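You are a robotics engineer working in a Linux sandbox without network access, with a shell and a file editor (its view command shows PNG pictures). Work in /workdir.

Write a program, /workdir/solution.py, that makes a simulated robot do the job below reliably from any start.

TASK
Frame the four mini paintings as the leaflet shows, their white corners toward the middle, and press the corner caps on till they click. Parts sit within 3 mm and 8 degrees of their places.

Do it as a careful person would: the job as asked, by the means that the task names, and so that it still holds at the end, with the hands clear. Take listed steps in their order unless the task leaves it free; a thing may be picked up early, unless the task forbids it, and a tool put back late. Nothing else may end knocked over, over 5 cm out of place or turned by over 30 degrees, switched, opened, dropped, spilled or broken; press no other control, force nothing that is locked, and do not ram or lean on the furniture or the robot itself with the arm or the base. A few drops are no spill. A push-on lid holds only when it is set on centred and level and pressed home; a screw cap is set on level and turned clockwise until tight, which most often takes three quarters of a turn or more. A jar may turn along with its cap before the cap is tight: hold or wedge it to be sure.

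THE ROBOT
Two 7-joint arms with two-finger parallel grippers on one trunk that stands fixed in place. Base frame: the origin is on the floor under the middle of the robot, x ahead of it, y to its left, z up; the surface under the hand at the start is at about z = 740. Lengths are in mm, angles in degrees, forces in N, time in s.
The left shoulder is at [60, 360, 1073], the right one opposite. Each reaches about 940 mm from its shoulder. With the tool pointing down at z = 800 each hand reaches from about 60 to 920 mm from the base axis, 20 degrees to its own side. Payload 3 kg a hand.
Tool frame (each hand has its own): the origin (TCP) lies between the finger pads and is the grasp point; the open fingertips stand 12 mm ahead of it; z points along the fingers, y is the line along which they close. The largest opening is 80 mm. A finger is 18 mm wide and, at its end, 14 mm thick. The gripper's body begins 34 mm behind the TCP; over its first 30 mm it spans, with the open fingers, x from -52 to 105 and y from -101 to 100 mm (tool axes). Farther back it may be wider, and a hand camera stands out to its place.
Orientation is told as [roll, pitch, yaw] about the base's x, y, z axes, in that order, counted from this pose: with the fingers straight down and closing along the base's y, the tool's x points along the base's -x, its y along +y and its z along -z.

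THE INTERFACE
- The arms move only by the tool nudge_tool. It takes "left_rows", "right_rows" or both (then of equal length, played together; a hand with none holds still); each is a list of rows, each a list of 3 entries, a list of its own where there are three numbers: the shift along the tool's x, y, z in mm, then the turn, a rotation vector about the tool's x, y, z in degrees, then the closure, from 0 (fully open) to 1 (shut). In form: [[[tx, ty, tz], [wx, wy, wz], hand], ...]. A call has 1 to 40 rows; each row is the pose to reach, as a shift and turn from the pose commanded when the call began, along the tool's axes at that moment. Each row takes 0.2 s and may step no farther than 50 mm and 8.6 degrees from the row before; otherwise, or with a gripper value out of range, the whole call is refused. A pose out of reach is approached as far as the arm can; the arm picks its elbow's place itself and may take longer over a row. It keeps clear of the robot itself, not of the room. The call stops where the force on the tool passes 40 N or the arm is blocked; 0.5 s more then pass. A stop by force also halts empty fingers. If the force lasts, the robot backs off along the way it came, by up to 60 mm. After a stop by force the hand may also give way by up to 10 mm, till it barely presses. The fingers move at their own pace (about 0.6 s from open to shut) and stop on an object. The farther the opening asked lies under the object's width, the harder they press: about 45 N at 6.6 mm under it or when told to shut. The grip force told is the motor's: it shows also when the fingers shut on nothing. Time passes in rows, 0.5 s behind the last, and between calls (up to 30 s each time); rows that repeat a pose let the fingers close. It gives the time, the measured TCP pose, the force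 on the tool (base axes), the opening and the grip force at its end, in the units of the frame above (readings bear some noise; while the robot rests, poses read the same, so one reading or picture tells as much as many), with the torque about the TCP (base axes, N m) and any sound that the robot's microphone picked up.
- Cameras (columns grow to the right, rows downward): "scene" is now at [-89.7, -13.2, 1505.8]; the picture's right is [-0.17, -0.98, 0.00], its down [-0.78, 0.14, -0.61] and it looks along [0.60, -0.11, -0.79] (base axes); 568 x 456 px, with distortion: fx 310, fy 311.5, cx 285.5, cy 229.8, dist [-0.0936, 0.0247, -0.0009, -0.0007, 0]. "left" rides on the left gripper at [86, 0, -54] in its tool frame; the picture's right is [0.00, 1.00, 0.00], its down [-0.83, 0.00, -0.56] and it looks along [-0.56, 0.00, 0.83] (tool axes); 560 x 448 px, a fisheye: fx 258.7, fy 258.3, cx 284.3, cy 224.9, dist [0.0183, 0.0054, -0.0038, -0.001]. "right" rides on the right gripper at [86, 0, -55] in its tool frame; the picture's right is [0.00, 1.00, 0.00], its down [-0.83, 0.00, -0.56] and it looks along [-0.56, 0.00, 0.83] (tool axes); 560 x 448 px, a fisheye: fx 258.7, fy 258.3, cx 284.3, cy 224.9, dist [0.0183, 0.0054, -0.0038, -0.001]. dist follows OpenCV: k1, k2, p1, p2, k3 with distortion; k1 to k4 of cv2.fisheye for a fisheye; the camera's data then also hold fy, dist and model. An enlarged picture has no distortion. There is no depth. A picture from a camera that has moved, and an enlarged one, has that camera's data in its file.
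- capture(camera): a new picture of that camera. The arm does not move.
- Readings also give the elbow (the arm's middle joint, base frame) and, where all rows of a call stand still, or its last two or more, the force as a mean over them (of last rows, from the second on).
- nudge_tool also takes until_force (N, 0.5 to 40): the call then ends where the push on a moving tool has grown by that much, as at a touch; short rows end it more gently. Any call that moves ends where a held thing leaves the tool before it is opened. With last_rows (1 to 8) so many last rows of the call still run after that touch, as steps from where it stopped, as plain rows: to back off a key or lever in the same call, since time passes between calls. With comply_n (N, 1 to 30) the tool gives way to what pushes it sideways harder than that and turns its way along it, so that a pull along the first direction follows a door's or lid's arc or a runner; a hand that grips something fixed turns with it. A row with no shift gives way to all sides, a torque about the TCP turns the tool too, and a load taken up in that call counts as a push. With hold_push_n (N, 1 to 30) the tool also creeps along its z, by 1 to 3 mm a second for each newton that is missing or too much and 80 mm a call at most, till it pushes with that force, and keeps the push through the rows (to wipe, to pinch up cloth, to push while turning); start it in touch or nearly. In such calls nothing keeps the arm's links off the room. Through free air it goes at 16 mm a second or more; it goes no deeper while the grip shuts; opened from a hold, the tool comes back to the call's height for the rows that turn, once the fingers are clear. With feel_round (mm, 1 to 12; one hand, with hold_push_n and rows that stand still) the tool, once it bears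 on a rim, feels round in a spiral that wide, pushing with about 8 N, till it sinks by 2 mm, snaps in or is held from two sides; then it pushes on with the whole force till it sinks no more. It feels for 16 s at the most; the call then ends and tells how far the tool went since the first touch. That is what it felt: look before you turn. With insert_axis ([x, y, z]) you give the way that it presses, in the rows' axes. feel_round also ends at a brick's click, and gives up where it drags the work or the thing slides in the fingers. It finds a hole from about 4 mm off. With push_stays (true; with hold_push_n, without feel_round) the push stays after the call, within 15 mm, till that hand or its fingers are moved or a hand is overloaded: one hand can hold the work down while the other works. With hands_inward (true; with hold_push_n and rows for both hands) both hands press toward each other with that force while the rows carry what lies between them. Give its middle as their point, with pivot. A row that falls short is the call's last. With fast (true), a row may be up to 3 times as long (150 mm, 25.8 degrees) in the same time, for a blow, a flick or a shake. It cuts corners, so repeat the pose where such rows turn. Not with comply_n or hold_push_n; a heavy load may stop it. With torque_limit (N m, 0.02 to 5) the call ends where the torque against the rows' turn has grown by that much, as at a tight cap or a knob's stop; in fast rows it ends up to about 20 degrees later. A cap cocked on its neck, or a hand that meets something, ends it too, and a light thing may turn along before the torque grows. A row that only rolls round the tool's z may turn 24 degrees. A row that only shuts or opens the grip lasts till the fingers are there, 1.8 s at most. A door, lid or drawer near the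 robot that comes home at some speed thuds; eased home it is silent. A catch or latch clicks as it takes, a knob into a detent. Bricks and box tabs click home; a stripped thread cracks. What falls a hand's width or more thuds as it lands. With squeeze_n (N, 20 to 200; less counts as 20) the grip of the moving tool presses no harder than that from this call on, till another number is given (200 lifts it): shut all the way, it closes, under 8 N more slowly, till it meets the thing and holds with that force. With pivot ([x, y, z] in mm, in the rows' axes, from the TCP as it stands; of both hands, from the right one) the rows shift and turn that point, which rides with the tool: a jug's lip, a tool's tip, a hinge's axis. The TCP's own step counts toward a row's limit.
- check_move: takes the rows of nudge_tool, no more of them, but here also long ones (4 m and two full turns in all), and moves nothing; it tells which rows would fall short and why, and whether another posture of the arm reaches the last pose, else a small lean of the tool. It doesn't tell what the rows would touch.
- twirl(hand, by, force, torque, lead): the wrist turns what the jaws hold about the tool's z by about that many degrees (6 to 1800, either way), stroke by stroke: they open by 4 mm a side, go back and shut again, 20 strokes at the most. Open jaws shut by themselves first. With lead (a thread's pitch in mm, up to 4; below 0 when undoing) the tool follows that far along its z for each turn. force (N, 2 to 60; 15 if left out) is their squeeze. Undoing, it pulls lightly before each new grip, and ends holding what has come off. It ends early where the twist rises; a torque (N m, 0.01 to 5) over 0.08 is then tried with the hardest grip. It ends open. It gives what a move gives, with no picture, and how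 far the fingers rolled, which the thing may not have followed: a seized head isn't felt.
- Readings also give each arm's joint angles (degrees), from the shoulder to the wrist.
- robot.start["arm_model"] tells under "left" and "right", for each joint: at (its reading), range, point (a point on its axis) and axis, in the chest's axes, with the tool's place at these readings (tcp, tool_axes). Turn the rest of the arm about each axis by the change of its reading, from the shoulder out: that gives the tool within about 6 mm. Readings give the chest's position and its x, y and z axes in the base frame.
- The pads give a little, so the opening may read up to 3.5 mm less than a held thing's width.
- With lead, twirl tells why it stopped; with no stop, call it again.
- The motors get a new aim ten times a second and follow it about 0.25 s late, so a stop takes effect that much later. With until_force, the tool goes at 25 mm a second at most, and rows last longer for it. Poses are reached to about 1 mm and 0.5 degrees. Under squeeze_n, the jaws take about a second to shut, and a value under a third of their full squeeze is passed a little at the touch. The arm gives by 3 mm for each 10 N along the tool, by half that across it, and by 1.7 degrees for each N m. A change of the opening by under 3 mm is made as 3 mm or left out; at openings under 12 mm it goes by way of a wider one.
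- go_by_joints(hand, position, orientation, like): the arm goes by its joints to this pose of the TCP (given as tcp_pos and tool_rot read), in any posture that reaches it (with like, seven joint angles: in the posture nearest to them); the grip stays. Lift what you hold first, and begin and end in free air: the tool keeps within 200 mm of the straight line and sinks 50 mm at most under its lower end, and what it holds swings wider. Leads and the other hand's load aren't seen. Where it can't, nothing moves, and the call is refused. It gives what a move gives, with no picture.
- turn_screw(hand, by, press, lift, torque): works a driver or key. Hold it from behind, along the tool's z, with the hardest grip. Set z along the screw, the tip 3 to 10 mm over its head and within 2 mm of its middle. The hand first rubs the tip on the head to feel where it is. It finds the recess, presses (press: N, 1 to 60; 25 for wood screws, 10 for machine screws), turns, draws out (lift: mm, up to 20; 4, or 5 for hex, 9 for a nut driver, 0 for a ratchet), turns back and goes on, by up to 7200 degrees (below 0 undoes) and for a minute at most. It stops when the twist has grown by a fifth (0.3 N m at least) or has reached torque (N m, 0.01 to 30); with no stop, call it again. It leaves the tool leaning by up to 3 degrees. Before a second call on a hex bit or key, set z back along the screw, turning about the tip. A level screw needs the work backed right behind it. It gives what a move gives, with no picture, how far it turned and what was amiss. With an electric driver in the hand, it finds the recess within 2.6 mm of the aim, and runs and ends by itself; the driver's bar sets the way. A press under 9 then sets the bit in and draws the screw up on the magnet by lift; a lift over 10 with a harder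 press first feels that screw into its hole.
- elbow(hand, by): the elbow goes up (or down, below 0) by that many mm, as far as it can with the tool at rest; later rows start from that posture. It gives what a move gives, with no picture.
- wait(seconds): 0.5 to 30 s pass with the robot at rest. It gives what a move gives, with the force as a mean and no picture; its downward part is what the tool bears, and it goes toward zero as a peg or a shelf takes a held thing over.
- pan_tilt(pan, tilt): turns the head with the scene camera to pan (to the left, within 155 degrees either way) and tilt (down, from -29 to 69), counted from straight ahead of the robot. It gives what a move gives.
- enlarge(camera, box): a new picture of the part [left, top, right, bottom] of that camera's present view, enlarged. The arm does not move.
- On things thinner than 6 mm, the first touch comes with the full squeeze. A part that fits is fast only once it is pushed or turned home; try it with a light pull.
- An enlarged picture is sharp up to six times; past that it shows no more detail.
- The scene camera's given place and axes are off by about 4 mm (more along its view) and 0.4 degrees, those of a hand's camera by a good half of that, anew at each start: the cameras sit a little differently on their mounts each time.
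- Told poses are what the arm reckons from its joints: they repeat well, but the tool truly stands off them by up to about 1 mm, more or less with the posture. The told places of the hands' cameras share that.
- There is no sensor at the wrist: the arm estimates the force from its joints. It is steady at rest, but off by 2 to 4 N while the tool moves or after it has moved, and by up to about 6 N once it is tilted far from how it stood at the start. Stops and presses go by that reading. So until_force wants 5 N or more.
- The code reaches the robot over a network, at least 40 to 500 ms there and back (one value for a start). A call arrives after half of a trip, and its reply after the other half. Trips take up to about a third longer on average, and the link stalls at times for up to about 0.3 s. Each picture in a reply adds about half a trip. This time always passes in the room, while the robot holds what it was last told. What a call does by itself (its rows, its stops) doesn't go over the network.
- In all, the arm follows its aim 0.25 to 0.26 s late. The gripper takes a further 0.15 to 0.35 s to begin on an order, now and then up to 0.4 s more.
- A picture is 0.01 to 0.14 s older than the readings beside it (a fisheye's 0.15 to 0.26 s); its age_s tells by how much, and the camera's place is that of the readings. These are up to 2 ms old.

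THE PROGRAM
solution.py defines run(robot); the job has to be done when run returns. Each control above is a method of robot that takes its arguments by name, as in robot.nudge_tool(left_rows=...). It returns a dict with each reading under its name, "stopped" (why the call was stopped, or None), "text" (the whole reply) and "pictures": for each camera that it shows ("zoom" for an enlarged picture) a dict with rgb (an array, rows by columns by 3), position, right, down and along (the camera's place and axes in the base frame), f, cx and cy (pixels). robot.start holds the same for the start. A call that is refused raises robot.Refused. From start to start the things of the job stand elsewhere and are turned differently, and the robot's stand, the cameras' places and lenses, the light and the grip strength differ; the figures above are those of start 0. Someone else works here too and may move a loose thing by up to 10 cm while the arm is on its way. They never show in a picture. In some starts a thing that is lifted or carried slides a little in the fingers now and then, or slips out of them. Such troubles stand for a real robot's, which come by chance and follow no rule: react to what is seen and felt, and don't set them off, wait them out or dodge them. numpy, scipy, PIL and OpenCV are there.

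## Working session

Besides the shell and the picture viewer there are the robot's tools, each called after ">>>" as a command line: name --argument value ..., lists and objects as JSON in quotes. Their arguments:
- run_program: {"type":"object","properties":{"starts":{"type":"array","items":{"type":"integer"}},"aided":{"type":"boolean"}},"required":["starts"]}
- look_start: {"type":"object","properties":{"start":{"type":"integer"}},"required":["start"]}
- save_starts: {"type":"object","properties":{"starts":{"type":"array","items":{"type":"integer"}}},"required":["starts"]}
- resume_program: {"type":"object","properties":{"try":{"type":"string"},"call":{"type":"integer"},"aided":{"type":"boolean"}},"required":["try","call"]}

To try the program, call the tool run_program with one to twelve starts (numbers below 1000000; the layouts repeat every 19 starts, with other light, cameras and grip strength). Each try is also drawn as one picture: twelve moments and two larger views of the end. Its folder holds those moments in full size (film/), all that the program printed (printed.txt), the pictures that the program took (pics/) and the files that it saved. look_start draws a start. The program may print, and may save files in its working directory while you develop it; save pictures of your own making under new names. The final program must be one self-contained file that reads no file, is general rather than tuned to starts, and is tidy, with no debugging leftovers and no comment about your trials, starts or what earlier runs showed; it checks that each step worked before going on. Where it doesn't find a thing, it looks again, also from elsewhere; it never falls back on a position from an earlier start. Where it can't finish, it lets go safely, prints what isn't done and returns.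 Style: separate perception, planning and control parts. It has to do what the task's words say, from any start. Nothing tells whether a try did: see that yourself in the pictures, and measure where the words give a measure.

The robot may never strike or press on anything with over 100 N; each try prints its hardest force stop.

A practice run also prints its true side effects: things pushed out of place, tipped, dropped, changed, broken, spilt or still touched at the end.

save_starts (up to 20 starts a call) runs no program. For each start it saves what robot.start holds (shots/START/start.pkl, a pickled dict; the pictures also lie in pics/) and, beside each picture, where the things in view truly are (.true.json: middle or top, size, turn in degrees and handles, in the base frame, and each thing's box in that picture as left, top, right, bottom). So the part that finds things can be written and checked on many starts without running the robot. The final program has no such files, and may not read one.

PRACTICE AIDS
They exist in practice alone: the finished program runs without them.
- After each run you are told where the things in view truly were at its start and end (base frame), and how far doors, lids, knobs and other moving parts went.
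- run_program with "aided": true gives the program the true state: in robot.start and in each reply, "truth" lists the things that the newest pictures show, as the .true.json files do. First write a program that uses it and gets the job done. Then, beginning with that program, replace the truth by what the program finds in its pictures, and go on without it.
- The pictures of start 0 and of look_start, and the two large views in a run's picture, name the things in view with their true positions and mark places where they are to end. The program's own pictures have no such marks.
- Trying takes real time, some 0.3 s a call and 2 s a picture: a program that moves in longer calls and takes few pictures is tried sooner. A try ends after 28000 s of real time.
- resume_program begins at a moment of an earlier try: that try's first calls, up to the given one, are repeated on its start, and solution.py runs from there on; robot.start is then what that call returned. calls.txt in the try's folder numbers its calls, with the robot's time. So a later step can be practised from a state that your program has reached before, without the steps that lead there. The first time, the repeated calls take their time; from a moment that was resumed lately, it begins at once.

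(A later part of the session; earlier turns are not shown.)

>>> run_program --starts '[133,136,137,123,125,126,127,128,129,131,119,132]'

```text
start 133: the program ran to its end; ended at 897 s after 596 calls; force stops 0; side effects: none; picture: runs/024_start133/film.png
truly, at the start (base frame, mm): spacer block middle [438.0, 110.0, 768.0], turned -87.0 degrees; teal mini painting middle [607.0, -267.0, 766.0], turned -24.0 degrees; spacer block middle [342.0, -362.0, 768.0], turned -161.0 degrees; pink mini painting middle [600.0, 110.0, 766.0], turned 90.0 degrees; spacer block middle [375.0, 83.0, 768.0], turned 149.0 degrees; blue mini painting middle [496.0, -461.0, 757.0], turned 179.0 degrees; spacer block middle [356.0, -295.0, 768.0], turned -42.0 degrees; gold mini painting middle [515.0, 110.0, 766.0], turned -90.0 degrees; long rail middle [485.0, 190.0, 770.0], turned 0.0 degrees; short rail middle [485.0, -350.0, 770.0], turned 0.0 degrees; long rail middle [485.0, 245.0, 770.0], turned 0.0 degrees; short rail middle [485.0, -405.0, 770.0], turned 0.0 degrees; corner cap middle [457.0, 287.0, 747.0], turned -4.0 degrees; corner cap middle [653.0, -149.0, 747.0], turned -91.0 degrees; corner cap middle [329.0, -193.0, 765.0], turned 81.0 degrees; corner cap middle [330.0, -61.0, 765.0], turned -80.0 degrees
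truly, at the end (base frame, mm): teal mini painting middle [535.0, -35.0, 783.0], turned -90.0 degrees; pink mini painting middle [534.0, -124.0, 783.0], turned -89.0 degrees; blue mini painting middle [467.0, -123.0, 783.0], turned -90.0 degrees; gold mini painting middle [467.0, -35.0, 783.0], turned -89.0 degrees; long rail middle [584.0, -80.0, 779.0], turned -90.0 degrees; short rail middle [501.0, -185.0, 779.0], turned 0.0 degrees; long rail middle [416.0, -80.0, 779.0], turned -90.0 degrees; short rail middle [500.0, 24.0, 779.0], turned 0.0 degrees; corner cap middle [585.0, 24.0, 798.0], turned -72.0 degrees; corner cap middle [584.0, -184.0, 798.0], turned 113.0 degrees; folded teal painting shirt middle [730.0, 566.0, 771.0], turned -89.0 degrees; red long-sleeved shirt middle [462.0, 574.0, 765.0], its own corners (two of the hem, then the upper outer ends) [[514.0, 490.0, 743.0], [468.0, 695.0, 742.0], [443.0, 619.0, 743.0], [484.0, 544.0, 748.0]], the middle of its top edge [383.0, 591.0, 747.0], 16% lying open; folded teal painting shirt middle [740.0, 570.0, 750.0], turned -91.0 degrees
placed 16 setbacks 2 clock 897.0

start 136: the program ran to its end; ended at 903 s after 569 calls; force stops 0; side effects: none; picture: runs/024_start136/film.png
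truly, at the start (base frame, mm): spacer block middle [342.0, 48.0, 768.0], turned -153.0 degrees; teal mini painting middle [498.0, -257.0, 766.0], turned 150.0 degrees; spacer block middle [385.0, -344.0, 768.0], turned -170.0 degrees; pink mini painting middle [612.0, 107.0, 766.0], turned -143.0 degrees; spacer block middle [317.0, 129.0, 764.0], turned -60.0 degrees; blue mini painting middle [600.0, -270.0, 766.0], turned -90.0 degrees; spacer block middle [588.0, -430.0, 768.0], turned -173.0 degrees; gold mini painting middle [485.0, 107.0, 766.0], turned 93.0 degrees; long rail middle [485.0, 190.0, 770.0], turned 0.0 degrees; short rail middle [588.0, -348.0, 770.0], turned 174.0 degrees; long rail middle [406.0, 301.0, 752.0], turned 174.0 degrees; short rail middle [390.0, -421.0, 770.0], turned 13.0 degrees; corner cap middle [305.0, -316.0, 747.0], turned 65.0 degrees; corner cap middle [426.0, -216.0, 765.0], turned -170.0 degrees; corner cap middle [688.0, -8.0, 747.0], turned -78.0 degrees; corner cap middle [641.0, -159.0, 765.0], turned 149.0 degrees
truly, at the end (base frame, mm): teal mini painting middle [536.0, -37.0, 783.0], turned -90.0 degrees; pink mini painting middle [535.0, -123.0, 783.0], turned -91.0 degrees; blue mini painting middle [466.0, -124.0, 783.0], turned -90.0 degrees; gold mini painting middle [467.0, -36.0, 783.0], turned -88.0 degrees; long rail middle [416.0, -80.0, 779.0], turned -90.0 degrees; short rail middle [501.0, -184.0, 779.0], turned 180.0 degrees; long rail middle [585.0, -80.0, 779.0], turned 90.0 degrees; short rail middle [501.0, 25.0, 779.0], turned 0.0 degrees; corner cap middle [585.0, 24.0, 798.0], turned -140.0 degrees; corner cap middle [584.0, -184.0, 798.0], turned -140.0 degrees; corner cap middle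 [416.0, -183.0, 798.0], turned 25.0 degrees; corner cap middle [417.0, 25.0, 798.0], turned 159.0 degrees; folded teal painting shirt middle [730.0, 566.0, 771.0], turned -89.0 degrees; red long-sleeved shirt middle [462.0, 574.0, 765.0], its own corners (two of the hem, then the upper outer ends) [[514.0, 490.0, 743.0], [468.0, 695.0, 742.0], [443.0, 619.0, 743.0], [484.0, 544.0, 748.0]], the middle of its top edge [383.0, 591.0, 747.0], 16% lying open; folded teal painting shirt middle [740.0, 570.0, 750.0], turned -91.0 degrees
placed 16 setbacks 1 clock 903.0

start 137: the program ran to its end; ended at 840 s after 518 calls; force stops 0; side effects: none; picture: runs/024_start137/film.png
truly, at the start (base frame, mm): spacer block middle [382.0, 178.0, 768.0], turned -51.0 degrees; teal mini painting middle [459.0, -237.0, 766.0], turned -86.0 degrees; spacer block middle [366.0, -247.0, 768.0], turned -111.0 degrees; pink mini painting middle [550.0, 160.0, 766.0], turned 90.0 degrees; spacer block middle [287.0, 157.0, 768.0], turned -7.0 degrees; blue mini painting middle [550.0, -220.0, 766.0], turned -90.0 degrees; spacer block middle [290.0, -213.0, 768.0], turned 52.0 degrees; gold mini painting middle [460.0, 139.0, 766.0], turned 93.0 degrees; long rail middle [435.0, 240.0, 770.0], turned 0.0 degrees; short rail middle [435.0, -300.0, 770.0], turned 0.0 degrees; long rail middle [494.0, 282.0, 770.0], turned 4.0 degrees; short rail middle [374.0, -366.0, 770.0], turned 169.0 degrees; corner cap middle [306.0, 28.0, 765.0], turned -143.0 degrees; corner cap middle [614.0, -138.0, 747.0], turned 153.0 degrees; corner cap middle [295.0, 102.0, 765.0], turned 147.0 degrees; corner cap middle [312.0, -140.0, 765.0], turned -109.0 degrees
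truly, at the end (base frame, mm): spacer block middle [416.0, 15.0, 777.0], turned -89.0 degrees; teal mini painting middle [484.0, 13.0, 783.0], turned -89.0 degrees; pink mini painting middle [484.0, -73.0, 783.0], turned -91.0 degrees; blue mini painting middle [415.0, -75.0, 783.0], turned -89.0 degrees; gold mini painting middle [417.0, 15.0, 783.0], turned -89.0 degrees; long rail middle [534.0, -29.0, 779.0], turned -90.0 degrees; short rail middle [451.0, -134.0, 779.0], turned 0.0 degrees; long rail middle [365.0, -30.0, 779.0], turned -90.0 degrees; short rail middle [450.0, 75.0, 779.0], turned -180.0 degrees; corner cap middle [534.0, -134.0, 798.0], turned -158.0 degrees; corner cap middle [534.0, 74.0, 798.0], turned 132.0 degrees; folded teal painting shirt middle [680.0, 616.0, 771.0], turned -89.0 degrees; folded teal painting shirt middle [690.0, 620.0, 750.0], turned -91.0 degrees; red long-sleeved shirt middle [412.0, 624.0, 765.0], its own corners (two of the hem, then the upper outer ends) [[463.0, 540.0, 743.0], [418.0, 745.0, 742.0], [393.0, 669.0, 743.0], [434.0, 594.0, 748.0]], the middle of its top edge [333.0, 641.0, 747.0], 16% lying open
placed 16 setbacks 1 clock 839.4

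start 123: the program ran to its end; ended at 655 s after 491 calls; force stops 0; side effects: none; picture: runs/024_start123/film.png
truly, at the start (base frame, mm): spacer block middle [293.0, -27.0, 768.0], turned 15.0 degrees; teal mini painting middle [465.0, -120.0, 766.0], turned 90.0 degrees; spacer block middle [382.0, -313.0, 757.0], turned -11.0 degrees; pink mini painting middle [557.0, 275.0, 766.0], turned -134.0 degrees; spacer block middle [267.0, 303.0, 765.0], turned -50.0 degrees; blue mini painting middle [550.0, -120.0, 766.0], turned -90.0 degrees; spacer block middle [294.0, -205.0, 768.0], turned -167.0 degrees; gold mini painting middle [445.0, 245.0, 766.0], turned -93.0 degrees; long rail middle [435.0, 340.0, 770.0], turned 0.0 degrees; short rail middle [435.0, -200.0, 770.0], turned 0.0 degrees; long rail middle [435.0, 395.0, 770.0], turned 0.0 degrees; short rail middle [435.0, -255.0, 770.0], turned 0.0 degrees; corner cap middle [607.0, 125.0, 747.0], turned -100.0 degrees; corner cap middle [311.0, 188.0, 765.0], turned -83.0 degrees; corner cap middle [332.0, 45.0, 765.0], turned 139.0 degrees; corner cap middle [330.0, 280.0, 765.0], turned 4.0 degrees
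truly, at the end (base frame, mm): teal mini painting middle [485.0, 114.0, 783.0], turned -89.0 degrees; pink mini painting middle [485.0, 26.0, 783.0], turned -89.0 degrees; blue mini painting middle [416.0, 26.0, 783.0], turned -91.0 degrees; gold mini painting middle [417.0, 114.0, 783.0], turned -89.0 degrees; long rail middle [366.0, 71.0, 779.0], turned -90.0 degrees; short rail middle [451.0, -34.0, 779.0], turned 0.0 degrees; long rail middle [535.0, 71.0, 779.0], turned -90.0 degrees; short rail middle [451.0, 175.0, 779.0], turned 0.0 degrees; corner cap middle [366.0, -33.0, 798.0], turned 5.0 degrees; corner cap middle [534.0, 174.0, 798.0], turned -100.0 degrees; corner cap middle [534.0, -34.0, 798.0], turned -41.0 degrees; folded teal painting shirt middle [680.0, 715.0, 771.0], turned -89.0 degrees; folded teal painting shirt middle [690.0, 719.0, 750.0], turned -91.0 degrees; red long-sleeved shirt middle [412.0, 724.0, 765.0], its own corners (two of the hem, then the upper outer ends) [[464.0, 640.0, 743.0], [419.0, 845.0, 742.0], [394.0, 769.0, 743.0], [434.0, 694.0, 748.0]], the middle of its top edge [333.0, 740.0, 747.0], 16% lying open
placed 16 setbacks 0 clock 654.9

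start 125: the program ran to its end; ended at 666 s after 463 calls; force stops 0; side effects: none; picture: runs/024_start125/film.png
truly, at the start (base frame, mm): spacer block middle [408.0, 438.0, 765.0], turned 134.0 degrees; teal mini painting middle [515.0, -120.0, 766.0], turned 90.0 degrees; spacer block middle [438.0, -120.0, 768.0], turned -94.0 degrees; pink mini painting middle [616.0, 245.0, 766.0], turned 108.0 degrees; spacer block middle [309.0, 173.0, 759.0], turned 84.0 degrees; blue mini painting middle [600.0, -120.0, 766.0], turned -90.0 degrees; spacer block middle [355.0, -201.0, 768.0], turned -101.0 degrees; gold mini painting middle [515.0, 260.0, 766.0], turned -90.0 degrees; long rail middle [485.0, 340.0, 770.0], turned 0.0 degrees; short rail middle [485.0, -200.0, 770.0], turned 0.0 degrees; long rail middle [560.0, 394.0, 770.0], turned 171.0 degrees; short rail middle [476.0, -310.0, 764.0], turned -153.0 degrees; corner cap middle [348.0, 370.0, 765.0], turned -89.0 degrees; corner cap middle [335.0, 73.0, 765.0], turned -66.0 degrees; corner cap middle [383.0, 113.0, 765.0], turned 52.0 degrees; corner cap middle [587.0, -64.0, 765.0], turned 92.0 degrees
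truly, at the end (base frame, mm): teal mini painting middle [535.0, 114.0, 783.0], turned -91.0 degrees; pink mini painting middle [535.0, 27.0, 783.0], turned -90.0 degrees; blue mini painting middle [467.0, 27.0, 783.0], turned -90.0 degrees; gold mini painting middle [467.0, 114.0, 783.0], turned -88.0 degrees; long rail middle [416.0, 71.0, 779.0], turned -90.0 degrees; short rail middle [501.0, -34.0, 779.0], turned 0.0 degrees; long rail middle [585.0, 71.0, 779.0], turned 90.0 degrees; short rail middle [501.0, 176.0, 779.0], turned 0.0 degrees; corner cap middle [584.0, 175.0, 798.0], turned -115.0 degrees; corner cap middle [417.0, -33.0, 798.0], turned -66.0 degrees; corner cap middle [416.0, 175.0, 798.0], turned 53.0 degrees; corner cap middle [585.0, -33.0, 798.0], turned 94.0 degrees; folded teal painting shirt middle [730.0, 716.0, 771.0], turned -89.0 degrees; red long-sleeved shirt middle [461.0, 724.0, 765.0], its own corners (two of the hem, then the upper outer ends) [[513.0, 640.0, 743.0], [468.0, 845.0, 742.0], [443.0, 769.0, 743.0], [484.0, 694.0, 748.0]], the middle of its top edge [383.0, 741.0, 747.0], 16% lying open; folded teal painting shirt middle [740.0, 720.0, 750.0], turned -91.0 degrees
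placed 16 setbacks 0 clock 665.4

start 126: the program ran to its end; ended at 696 s after 486 calls; force stops 0; side effects: none; picture: runs/024_start126/film.png
truly, at the start (base frame, mm): spacer block middle [388.0, 160.0, 768.0], turned -87.0 degrees; teal mini painting middle [465.0, -220.0, 766.0], turned 90.0 degrees; spacer block middle [388.0, -220.0, 768.0], turned -94.0 degrees; pink mini painting middle [550.0, 160.0, 766.0], turned 90.0 degrees; spacer block middle [266.0, 112.0, 764.0], turned -2.0 degrees; blue mini painting middle [550.0, -220.0, 766.0], turned -90.0 degrees; spacer block middle [320.0, -220.0, 768.0], turned -85.0 degrees; gold mini painting middle [465.0, 160.0, 766.0], turned -90.0 degrees; long rail middle [435.0, 240.0, 770.0], turned 0.0 degrees; short rail middle [435.0, -300.0, 770.0], turned 0.0 degrees; long rail middle [368.0, 285.0, 770.0], turned -175.0 degrees; short rail middle [435.0, -355.0, 770.0], turned 0.0 degrees; corner cap middle [284.0, 53.0, 765.0], turned -150.0 degrees; corner cap middle [268.0, 153.0, 747.0], turned -89.0 degrees; corner cap middle [325.0, 59.0, 765.0], turned 44.0 degrees; corner cap middle [316.0, -155.0, 765.0], turned 135.0 degrees
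truly, at the end (base frame, mm): teal mini painting middle [485.0, 14.0, 783.0], turned -87.0 degrees; pink mini painting middle [485.0, -73.0, 783.0], turned -91.0 degrees; blue mini painting middle [417.0, -74.0, 783.0], turned -91.0 degrees; spacer block middle [485.0, -73.0, 777.0], turned -91.0 degrees; gold mini painting middle [416.0, 14.0, 783.0], turned -89.0 degrees; long rail middle [366.0, -30.0, 779.0], turned 90.0 degrees; short rail middle [451.0, -134.0, 779.0], turned 0.0 degrees; long rail middle [535.0, -30.0, 779.0], turned 90.0 degrees; short rail middle [451.0, 75.0, 779.0], turned 0.0 degrees; corner cap middle [535.0, 75.0, 798.0], turned -158.0 degrees; corner cap middle [534.0, -133.0, 798.0], turned 42.0 degrees; corner cap middle [367.0, 75.0, 798.0], turned 28.0 degrees; corner cap middle [366.0, -133.0, 798.0], turned 165.0 degrees; folded teal painting shirt middle [680.0, 615.0, 771.0], turned -89.0 degrees; folded teal painting shirt middle [690.0, 619.0, 750.0], turned -91.0 degrees; red long-sleeved shirt middle [412.0, 624.0, 765.0], its own corners (two of the hem, then the upper outer ends) [[464.0, 540.0, 743.0], [419.0, 745.0, 742.0], [394.0, 669.0, 743.0], [434.0, 594.0, 748.0]], the middle of its top edge [333.0, 640.0, 747.0], 16% lying open
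placed 16 setbacks 1 clock 695.8

start 127: the program ran to its end; ended at 755 s after 539 calls; force stops 0; side effects: none; picture: runs/024_start127/film.png
truly, at the start (base frame, mm): spacer block middle [488.0, 310.0, 768.0], turned -87.0 degrees; teal mini painting middle [565.0, -70.0, 766.0], turned 90.0 degrees; spacer block middle [488.0, -70.0, 768.0], turned -94.0 degrees; pink mini painting middle [640.0, 291.0, 766.0], turned -90.0 degrees; spacer block middle [378.0, 135.0, 768.0], turned -159.0 degrees; blue mini painting middle [650.0, -70.0, 766.0], turned -90.0 degrees; spacer block middle [410.0, -90.0, 768.0], turned -157.0 degrees; gold mini painting middle [565.0, 310.0, 766.0], turned -90.0 degrees; long rail middle [472.0, 382.0, 770.0], turned 2.0 degrees; short rail middle [535.0, -150.0, 770.0], turned 0.0 degrees; long rail middle [535.0, 445.0, 770.0], turned 0.0 degrees; short rail middle [538.0, -269.0, 749.0], turned -5.0 degrees; corner cap middle [389.0, 438.0, 765.0], turned -101.0 degrees; corner cap middle [404.0, 83.0, 765.0], turned -73.0 degrees; corner cap middle [356.0, 300.0, 747.0], turned -130.0 degrees; corner cap middle [437.0, 30.0, 765.0], turned -86.0 degrees
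truly, at the end (base frame, mm): teal mini painting middle [585.0, 164.0, 783.0], turned -89.0 degrees; pink mini painting middle [586.0, 77.0, 783.0], turned -90.0 degrees; blue mini painting middle [517.0, 77.0, 783.0], turned -90.0 degrees; gold mini painting middle [517.0, 165.0, 783.0], turned -89.0 degrees; long rail middle [466.0, 120.0, 779.0], turned -90.0 degrees; short rail middle [551.0, 16.0, 779.0], turned 0.0 degrees; long rail middle [635.0, 121.0, 779.0], turned -90.0 degrees; short rail middle [550.0, 225.0, 779.0], turned -180.0 degrees; corner cap middle [635.0, 225.0, 798.0], turned -115.0 degrees; corner cap middle [467.0, 16.0, 798.0], turned -73.0 degrees; corner cap middle [467.0, 224.0, 798.0], turned 172.0 degrees; corner cap middle [635.0, 17.0, 798.0], turned -84.0 degrees; red long-sleeved shirt middle [512.0, 774.0, 765.0], its own corners (two of the hem, then the upper outer ends) [[564.0, 690.0, 743.0], [519.0, 895.0, 742.0], [494.0, 819.0, 743.0], [534.0, 744.0, 748.0]], the middle of its top edge [433.0, 790.0, 747.0], 16% lying open; folded teal painting shirt middle [780.0, 765.0, 771.0], turned -89.0 degrees; folded teal painting shirt middle [790.0, 769.0, 750.0], turned -91.0 degrees
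placed 16 setbacks 2 clock 754.6

start 128: the program ran to its end; ended at 1518 s after 985 calls; force stops 0; side effects: none; picture: runs/024_start128/film.png
truly, at the start (base frame, mm): spacer block middle [378.0, 314.0, 768.0], turned 59.0 degrees; teal mini painting middle [351.0, -258.0, 760.0], turned -167.0 degrees; spacer block middle [373.0, -73.0, 768.0], turned 91.0 degrees; pink mini painting middle [550.0, 310.0, 766.0], turned 90.0 degrees; spacer block middle [281.0, 253.0, 768.0], turned 149.0 degrees; blue mini painting middle [550.0, -70.0, 766.0], turned -90.0 degrees; spacer block middle [298.0, -146.0, 768.0], turned 141.0 degrees; gold mini painting middle [465.0, 310.0, 766.0], turned -90.0 degrees; long rail middle [435.0, 390.0, 770.0], turned 0.0 degrees; short rail middle [435.0, -150.0, 770.0], turned 0.0 degrees; long rail middle [435.0, 445.0, 770.0], turned 0.0 degrees; short rail middle [510.0, -250.0, 767.0], turned -146.0 degrees; corner cap middle [278.0, 322.0, 765.0], turned -8.0 degrees; corner cap middle [614.0, 144.0, 747.0], turned 67.0 degrees; corner cap middle [256.0, -79.0, 747.0], turned -86.0 degrees; corner cap middle [255.0, 111.0, 747.0], turned -10.0 degrees
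truly, at the end (base frame, mm): teal mini painting middle [484.0, 163.0, 783.0], turned -88.0 degrees; pink mini painting middle [485.0, 77.0, 783.0], turned -91.0 degrees; blue mini painting middle [417.0, 75.0, 783.0], turned -91.0 degrees; gold mini painting middle [417.0, 164.0, 783.0], turned -89.0 degrees; long rail middle [365.0, 120.0, 779.0], turned -90.0 degrees; short rail middle [451.0, 16.0, 779.0], turned 0.0 degrees; long rail middle [535.0, 120.0, 779.0], turned -90.0 degrees; short rail middle [450.0, 225.0, 779.0], turned 0.0 degrees; corner cap middle [366.0, 224.0, 798.0], turned -23.0 degrees; corner cap middle [534.0, 224.0, 798.0], turned -98.0 degrees; corner cap middle [367.0, 16.0, 798.0], turned -23.0 degrees; corner cap middle [535.0, 16.0, 798.0], turned 127.0 degrees; folded teal painting shirt middle [680.0, 765.0, 771.0], turned -89.0 degrees; folded teal painting shirt middle [690.0, 769.0, 750.0], turned -91.0 degrees; red long-sleeved shirt middle [412.0, 774.0, 765.0], its own corners (two of the hem, then the upper outer ends) [[464.0, 690.0, 743.0], [419.0, 895.0, 742.0], [394.0, 819.0, 743.0], [434.0, 744.0, 748.0]], the middle of its top edge [333.0, 790.0, 747.0], 16% lying open
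placed 16 setbacks 119 clock 1517.9

start 129: the program ran to its end; ended at 818 s after 500 calls; force stops 0; side effects: none; picture: runs/024_start129/film.png
truly, at the start (base frame, mm): spacer block middle [419.0, 340.0, 768.0], turned -97.0 degrees; teal mini painting middle [515.0, -70.0, 766.0], turned 90.0 degrees; spacer block middle [436.0, -99.0, 768.0], turned -109.0 degrees; pink mini painting middle [587.0, 286.0, 766.0], turned 24.0 degrees; spacer block middle [299.0, 372.0, 756.0], turned -98.0 degrees; blue mini painting middle [587.0, -139.0, 766.0], turned 79.0 degrees; spacer block middle [341.0, -106.0, 768.0], turned -114.0 degrees; gold mini painting middle [498.0, 300.0, 766.0], turned -88.0 degrees; long rail middle [485.0, 390.0, 770.0], turned 0.0 degrees; short rail middle [468.0, -238.0, 770.0], turned 179.0 degrees; long rail middle [527.0, 487.0, 768.0], turned -23.0 degrees; short rail middle [485.0, -205.0, 770.0], turned 0.0 degrees; corner cap middle [352.0, 72.0, 765.0], turned 176.0 degrees; corner cap middle [343.0, -11.0, 765.0], turned -59.0 degrees; corner cap middle [373.0, 158.0, 765.0], turned 48.0 degrees; corner cap middle [387.0, -29.0, 765.0], turned 84.0 degrees
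truly, at the end (base frame, mm): teal mini painting middle [534.0, 166.0, 783.0], turned -92.0 degrees; pink mini painting middle [535.0, 76.0, 783.0], turned -90.0 degrees; blue mini painting middle [466.0, 76.0, 783.0], turned -90.0 degrees; gold mini painting middle [467.0, 165.0, 783.0], turned -89.0 degrees; long rail middle [416.0, 121.0, 779.0], turned -90.0 degrees; short rail middle [501.0, 225.0, 779.0], turned 180.0 degrees; long rail middle [585.0, 120.0, 779.0], turned -90.0 degrees; short rail middle [501.0, 16.0, 779.0], turned 0.0 degrees; corner cap middle [416.0, 17.0, 798.0], turned 171.0 degrees; corner cap middle [584.0, 225.0, 798.0], turned -27.0 degrees; corner cap middle [416.0, 225.0, 798.0], turned 49.0 degrees; corner cap middle [584.0, 17.0, 798.0], turned 83.0 degrees; folded teal painting shirt middle [730.0, 766.0, 771.0], turned -89.0 degrees; red long-sleeved shirt middle [461.0, 774.0, 765.0], its own corners (two of the hem, then the upper outer ends) [[513.0, 690.0, 743.0], [468.0, 895.0, 742.0], [443.0, 819.0, 743.0], [484.0, 744.0, 748.0]], the middle of its top edge [383.0, 791.0, 747.0], 16% lying open; folded teal painting shirt middle [740.0, 770.0, 750.0], turned -91.0 degrees
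placed 16 setbacks 2 clock 817.5

start 131: the program ran to its end; ended at 1618 s after 933 calls; force stops 0; side effects: none; picture: runs/024_start131/film.png
truly, at the start (base frame, mm): spacer block middle [378.0, 289.0, 768.0], turned -96.0 degrees; teal mini painting middle [429.0, -121.0, 766.0], turned 141.0 degrees; spacer block middle [309.0, -122.0, 768.0], turned -27.0 degrees; pink mini painting middle [568.0, 271.0, 766.0], turned -53.0 degrees; spacer block middle [307.0, 33.0, 768.0], turned 5.0 degrees; blue mini painting middle [550.0, -120.0, 766.0], turned -90.0 degrees; spacer block middle [303.0, -231.0, 768.0], turned -63.0 degrees; gold mini painting middle [465.0, 260.0, 766.0], turned -90.0 degrees; long rail middle [435.0, 340.0, 770.0], turned 0.0 degrees; short rail middle [519.0, -203.0, 770.0], turned -3.0 degrees; long rail middle [535.0, 397.0, 770.0], turned -10.0 degrees; short rail middle [530.0, -271.0, 770.0], turned -2.0 degrees; corner cap middle [281.0, 236.0, 765.0], turned 57.0 degrees; corner cap middle [605.0, 111.0, 747.0], turned 95.0 degrees; corner cap middle [325.0, 203.0, 765.0], turned -85.0 degrees; corner cap middle [326.0, -52.0, 765.0], turned 109.0 degrees
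truly, at the end (base frame, mm): spacer block middle [416.0, 113.0, 777.0], turned -89.0 degrees; teal mini painting middle [485.0, 113.0, 783.0], turned -90.0 degrees; pink mini painting middle [485.0, 25.0, 783.0], turned -90.0 degrees; blue mini painting middle [416.0, 25.0, 783.0], turned -90.0 degrees; gold mini painting middle [413.0, -122.0, 766.0], turned -180.0 degrees; long rail middle [435.0, 340.0, 770.0], turned 0.0 degrees; short rail middle [519.0, -203.0, 770.0], turned -3.0 degrees; long rail middle [535.0, 397.0, 770.0], turned -10.0 degrees; short rail middle [530.0, -271.0, 770.0], turned -2.0 degrees; corner cap middle [281.0, 236.0, 765.0], turned 57.0 degrees; corner cap middle [447.0, 131.0, 774.0], turned 107.0 degrees; corner cap middle [325.0, 203.0, 765.0], turned -85.0 degrees; corner cap middle [326.0, -52.0, 765.0], turned 109.0 degrees; folded teal painting shirt middle [680.0, 715.0, 771.0], turned -89.0 degrees; folded teal painting shirt middle [690.0, 719.0, 750.0], turned -91.0 degrees; red long-sleeved shirt middle [412.0, 724.0, 765.0], its own corners (two of the hem, then the upper outer ends) [[464.0, 640.0, 743.0], [419.0, 845.0, 742.0], [394.0, 769.0, 743.0], [434.0, 694.0, 748.0]], the middle of its top edge [333.0, 740.0, 747.0], 16% lying open
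Not finished: dev time limit. Not fitted: 1 x gold painting, 2 x long rail, 2 x short rail, 4 x cap.
placed 7 setbacks 11 clock 1617.7

start 119: the program ran to its end; ended at 684 s after 502 calls; force stops 0; side effects: none; picture: runs/024_start119/film.png
truly, at the start (base frame, mm): spacer block middle [550.0, 249.0, 768.0], turned 5.0 degrees; teal mini painting middle [526.0, -308.0, 761.0], turned 54.0 degrees; spacer block middle [449.0, -184.0, 768.0], turned 172.0 degrees; pink mini painting middle [711.0, 266.0, 766.0], turned -105.0 degrees; spacer block middle [427.0, 291.0, 768.0], turned 32.0 degrees; blue mini painting middle [719.0, -123.0, 766.0], turned 4.0 degrees; spacer block middle [717.0, -221.0, 768.0], turned -119.0 degrees; gold mini painting middle [615.0, 260.0, 766.0], turned -90.0 degrees; long rail middle [585.0, 340.0, 770.0], turned 0.0 degrees; short rail middle [585.0, -200.0, 770.0], turned 0.0 degrees; long rail middle [583.0, 443.0, 766.0], turned 21.0 degrees; short rail middle [682.0, -322.0, 749.0], turned -176.0 degrees; corner cap middle [475.0, 145.0, 765.0], turned 100.0 degrees; corner cap middle [741.0, 158.0, 765.0], turned 75.0 degrees; corner cap middle [416.0, -62.0, 747.0], turned -23.0 degrees; corner cap middle [441.0, -97.0, 765.0], turned 52.0 degrees
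truly, at the end (base frame, mm): teal mini painting middle [634.0, 114.0, 783.0], turned -91.0 degrees; spacer block middle [566.0, 25.0, 777.0], turned 90.0 degrees; pink mini painting middle [635.0, 25.0, 783.0], turned -90.0 degrees; blue mini painting middle [566.0, 25.0, 783.0], turned -90.0 degrees; gold mini painting middle [566.0, 113.0, 783.0], turned -90.0 degrees; long rail middle [516.0, 70.0, 779.0], turned -90.0 degrees; short rail middle [601.0, -34.0, 779.0], turned 0.0 degrees; long rail middle [685.0, 69.0, 779.0], turned -90.0 degrees; short rail middle [601.0, 174.0, 779.0], turned 0.0 degrees; corner cap middle [517.0, -34.0, 798.0], turned 61.0 degrees; corner cap middle [685.0, 174.0, 798.0], turned -24.0 degrees; corner cap middle [685.0, -34.0, 798.0], turned 68.0 degrees; red long-sleeved shirt middle [562.0, 724.0, 765.0], its own corners (two of the hem, then the upper outer ends) [[614.0, 640.0, 743.0], [569.0, 845.0, 742.0], [544.0, 769.0, 743.0], [584.0, 694.0, 748.0]], the middle of its top edge [483.0, 740.0, 747.0], 16% lying open; folded teal painting shirt middle [830.0, 715.0, 771.0], turned -89.0 degrees; folded teal painting shirt middle [840.0, 719.0, 750.0], turned -91.0 degrees
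placed 16 setbacks 2 clock 683.8

start 132: the program ran to its end; ended at 933 s after 733 calls; force stops 0; side effects: none; picture: runs/024_start132/film.png
truly, at the start (base frame, mm): spacer block middle [515.0, 248.0, 763.0], turned 111.0 degrees; teal mini painting middle [715.0, -220.0, 766.0], turned 90.0 degrees; spacer block middle [623.0, -203.0, 768.0], turned -81.0 degrees; pink mini painting middle [814.0, 135.0, 766.0], turned 149.0 degrees; spacer block middle [541.0, 100.0, 768.0], turned 29.0 degrees; blue mini painting middle [800.0, -220.0, 766.0], turned -90.0 degrees; spacer block middle [548.0, -240.0, 768.0], turned 61.0 degrees; gold mini painting middle [699.0, 182.0, 766.0], turned 89.0 degrees; long rail middle [685.0, 240.0, 770.0], turned 0.0 degrees; short rail middle [685.0, -300.0, 770.0], turned 0.0 degrees; long rail middle [766.0, 303.0, 770.0], turned -165.0 degrees; short rail middle [700.0, -386.0, 770.0], turned -166.0 degrees; corner cap middle [518.0, -67.0, 747.0], turned 82.0 degrees; corner cap middle [518.0, -107.0, 747.0], turned 99.0 degrees; corner cap middle [538.0, 195.0, 765.0], turned 105.0 degrees; corner cap middle [578.0, 169.0, 765.0], turned -89.0 degrees
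truly, at the end (base frame, mm): spacer block middle [735.0, 14.0, 777.0], turned -89.0 degrees; teal mini painting middle [735.0, 14.0, 783.0], turned -89.0 degrees; pink mini painting middle [735.0, -72.0, 783.0], turned -91.0 degrees; blue mini painting middle [666.0, -74.0, 783.0], turned -90.0 degrees; gold mini painting middle [667.0, 15.0, 783.0], turned -90.0 degrees; long rail middle [616.0, -29.0, 779.0], turned 90.0 degrees; short rail middle [701.0, -134.0, 779.0], turned 0.0 degrees; long rail middle [785.0, -30.0, 779.0], turned 90.0 degrees; short rail middle [699.0, 75.0, 779.0], turned -180.0 degrees; corner cap middle [785.0, -133.0, 798.0], turned 162.0 degrees; corner cap middle [784.0, 75.0, 798.0], turned -77.0 degrees; corner cap middle [617.0, -134.0, 798.0], turned 91.0 degrees; corner cap middle [616.0, 74.0, 798.0], turned -89.0 degrees; red long-sleeved shirt middle [662.0, 624.0, 765.0], its own corners (two of the hem, then the upper outer ends) [[713.0, 540.0, 743.0], [668.0, 745.0, 742.0], [643.0, 669.0, 743.0], [684.0, 594.0, 748.0]], the middle of its top edge [583.0, 641.0, 747.0], 16% lying open
placed 16 setbacks 12 clock 932.6
```

```bash
cd /workdir; pkill -f memwatch; tail -3 /tmp/memwatch.txt; ls; ls tries 2>/dev/null | tail -20; cat dev/lg.py
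```

```text
bash: line 247: setsid: command not found
__pycache__
all_truth.txt
build.sh
data
dev
pics
runs
shots
solution.py
src
src_v1
src_v2
src_v3
src_v4
src_v5
src_v6
start0
v
import sys,re,glob
run=sys.argv[1]; f=glob.glob(f'/workdir/runs/{run}*/log.txt')[0]
L=open(f).read().split('\n')
def short(l):
    l=re.sub(r"stopped in row (\d+) \((left|right) hand\): ",r"S\1 ",l)
    l=re.sub(r"; the commanded pose is now the measured one","",l)
    m=re.search(r" \[['\"].*$",l)
    if m and ' n ' in l and 'SETBACK' not in l:
        ex=m.group(0); l=l[:m.start()]
        h=re.findall(r"heard: [^'\"]*",ex); l+=' '+' '.join(h)
    l=re.sub(r"\{'until_force': (\d+)\}",r"uf\1",l); l=re.sub(r" +"," ",l); l=l.replace('[ ','[').replace(' ]',']')
    l=re.sub(r"d\d{4}_\w+\.jpg","",l)
    return l[:int(W)]
W=230
if len(sys.argv)>2 and sys.argv[2].isdigit():
    a,b=int(sys.argv[2]),int(sys.argv[3])
    for l in L:
        m=re.match(r"\s*[\d.]+ #(\d+)",l)
        if m and a<=int(m.group(1))<=b: print(short(l))
else:
    pat=sys.argv[2] if len(sys.argv)>2 else 'SETBACK|DROPPED|check:|DRAG|HANDOVER|sinkrail F|sink F|SURVEY|SEARCH|PRESS|CRASH|NONE|END|REFUSED|blocked|passed|heard: [^s]'
    for l in L:
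        s=short(l)
        if re.search(pat,s): print(s[:170])
```

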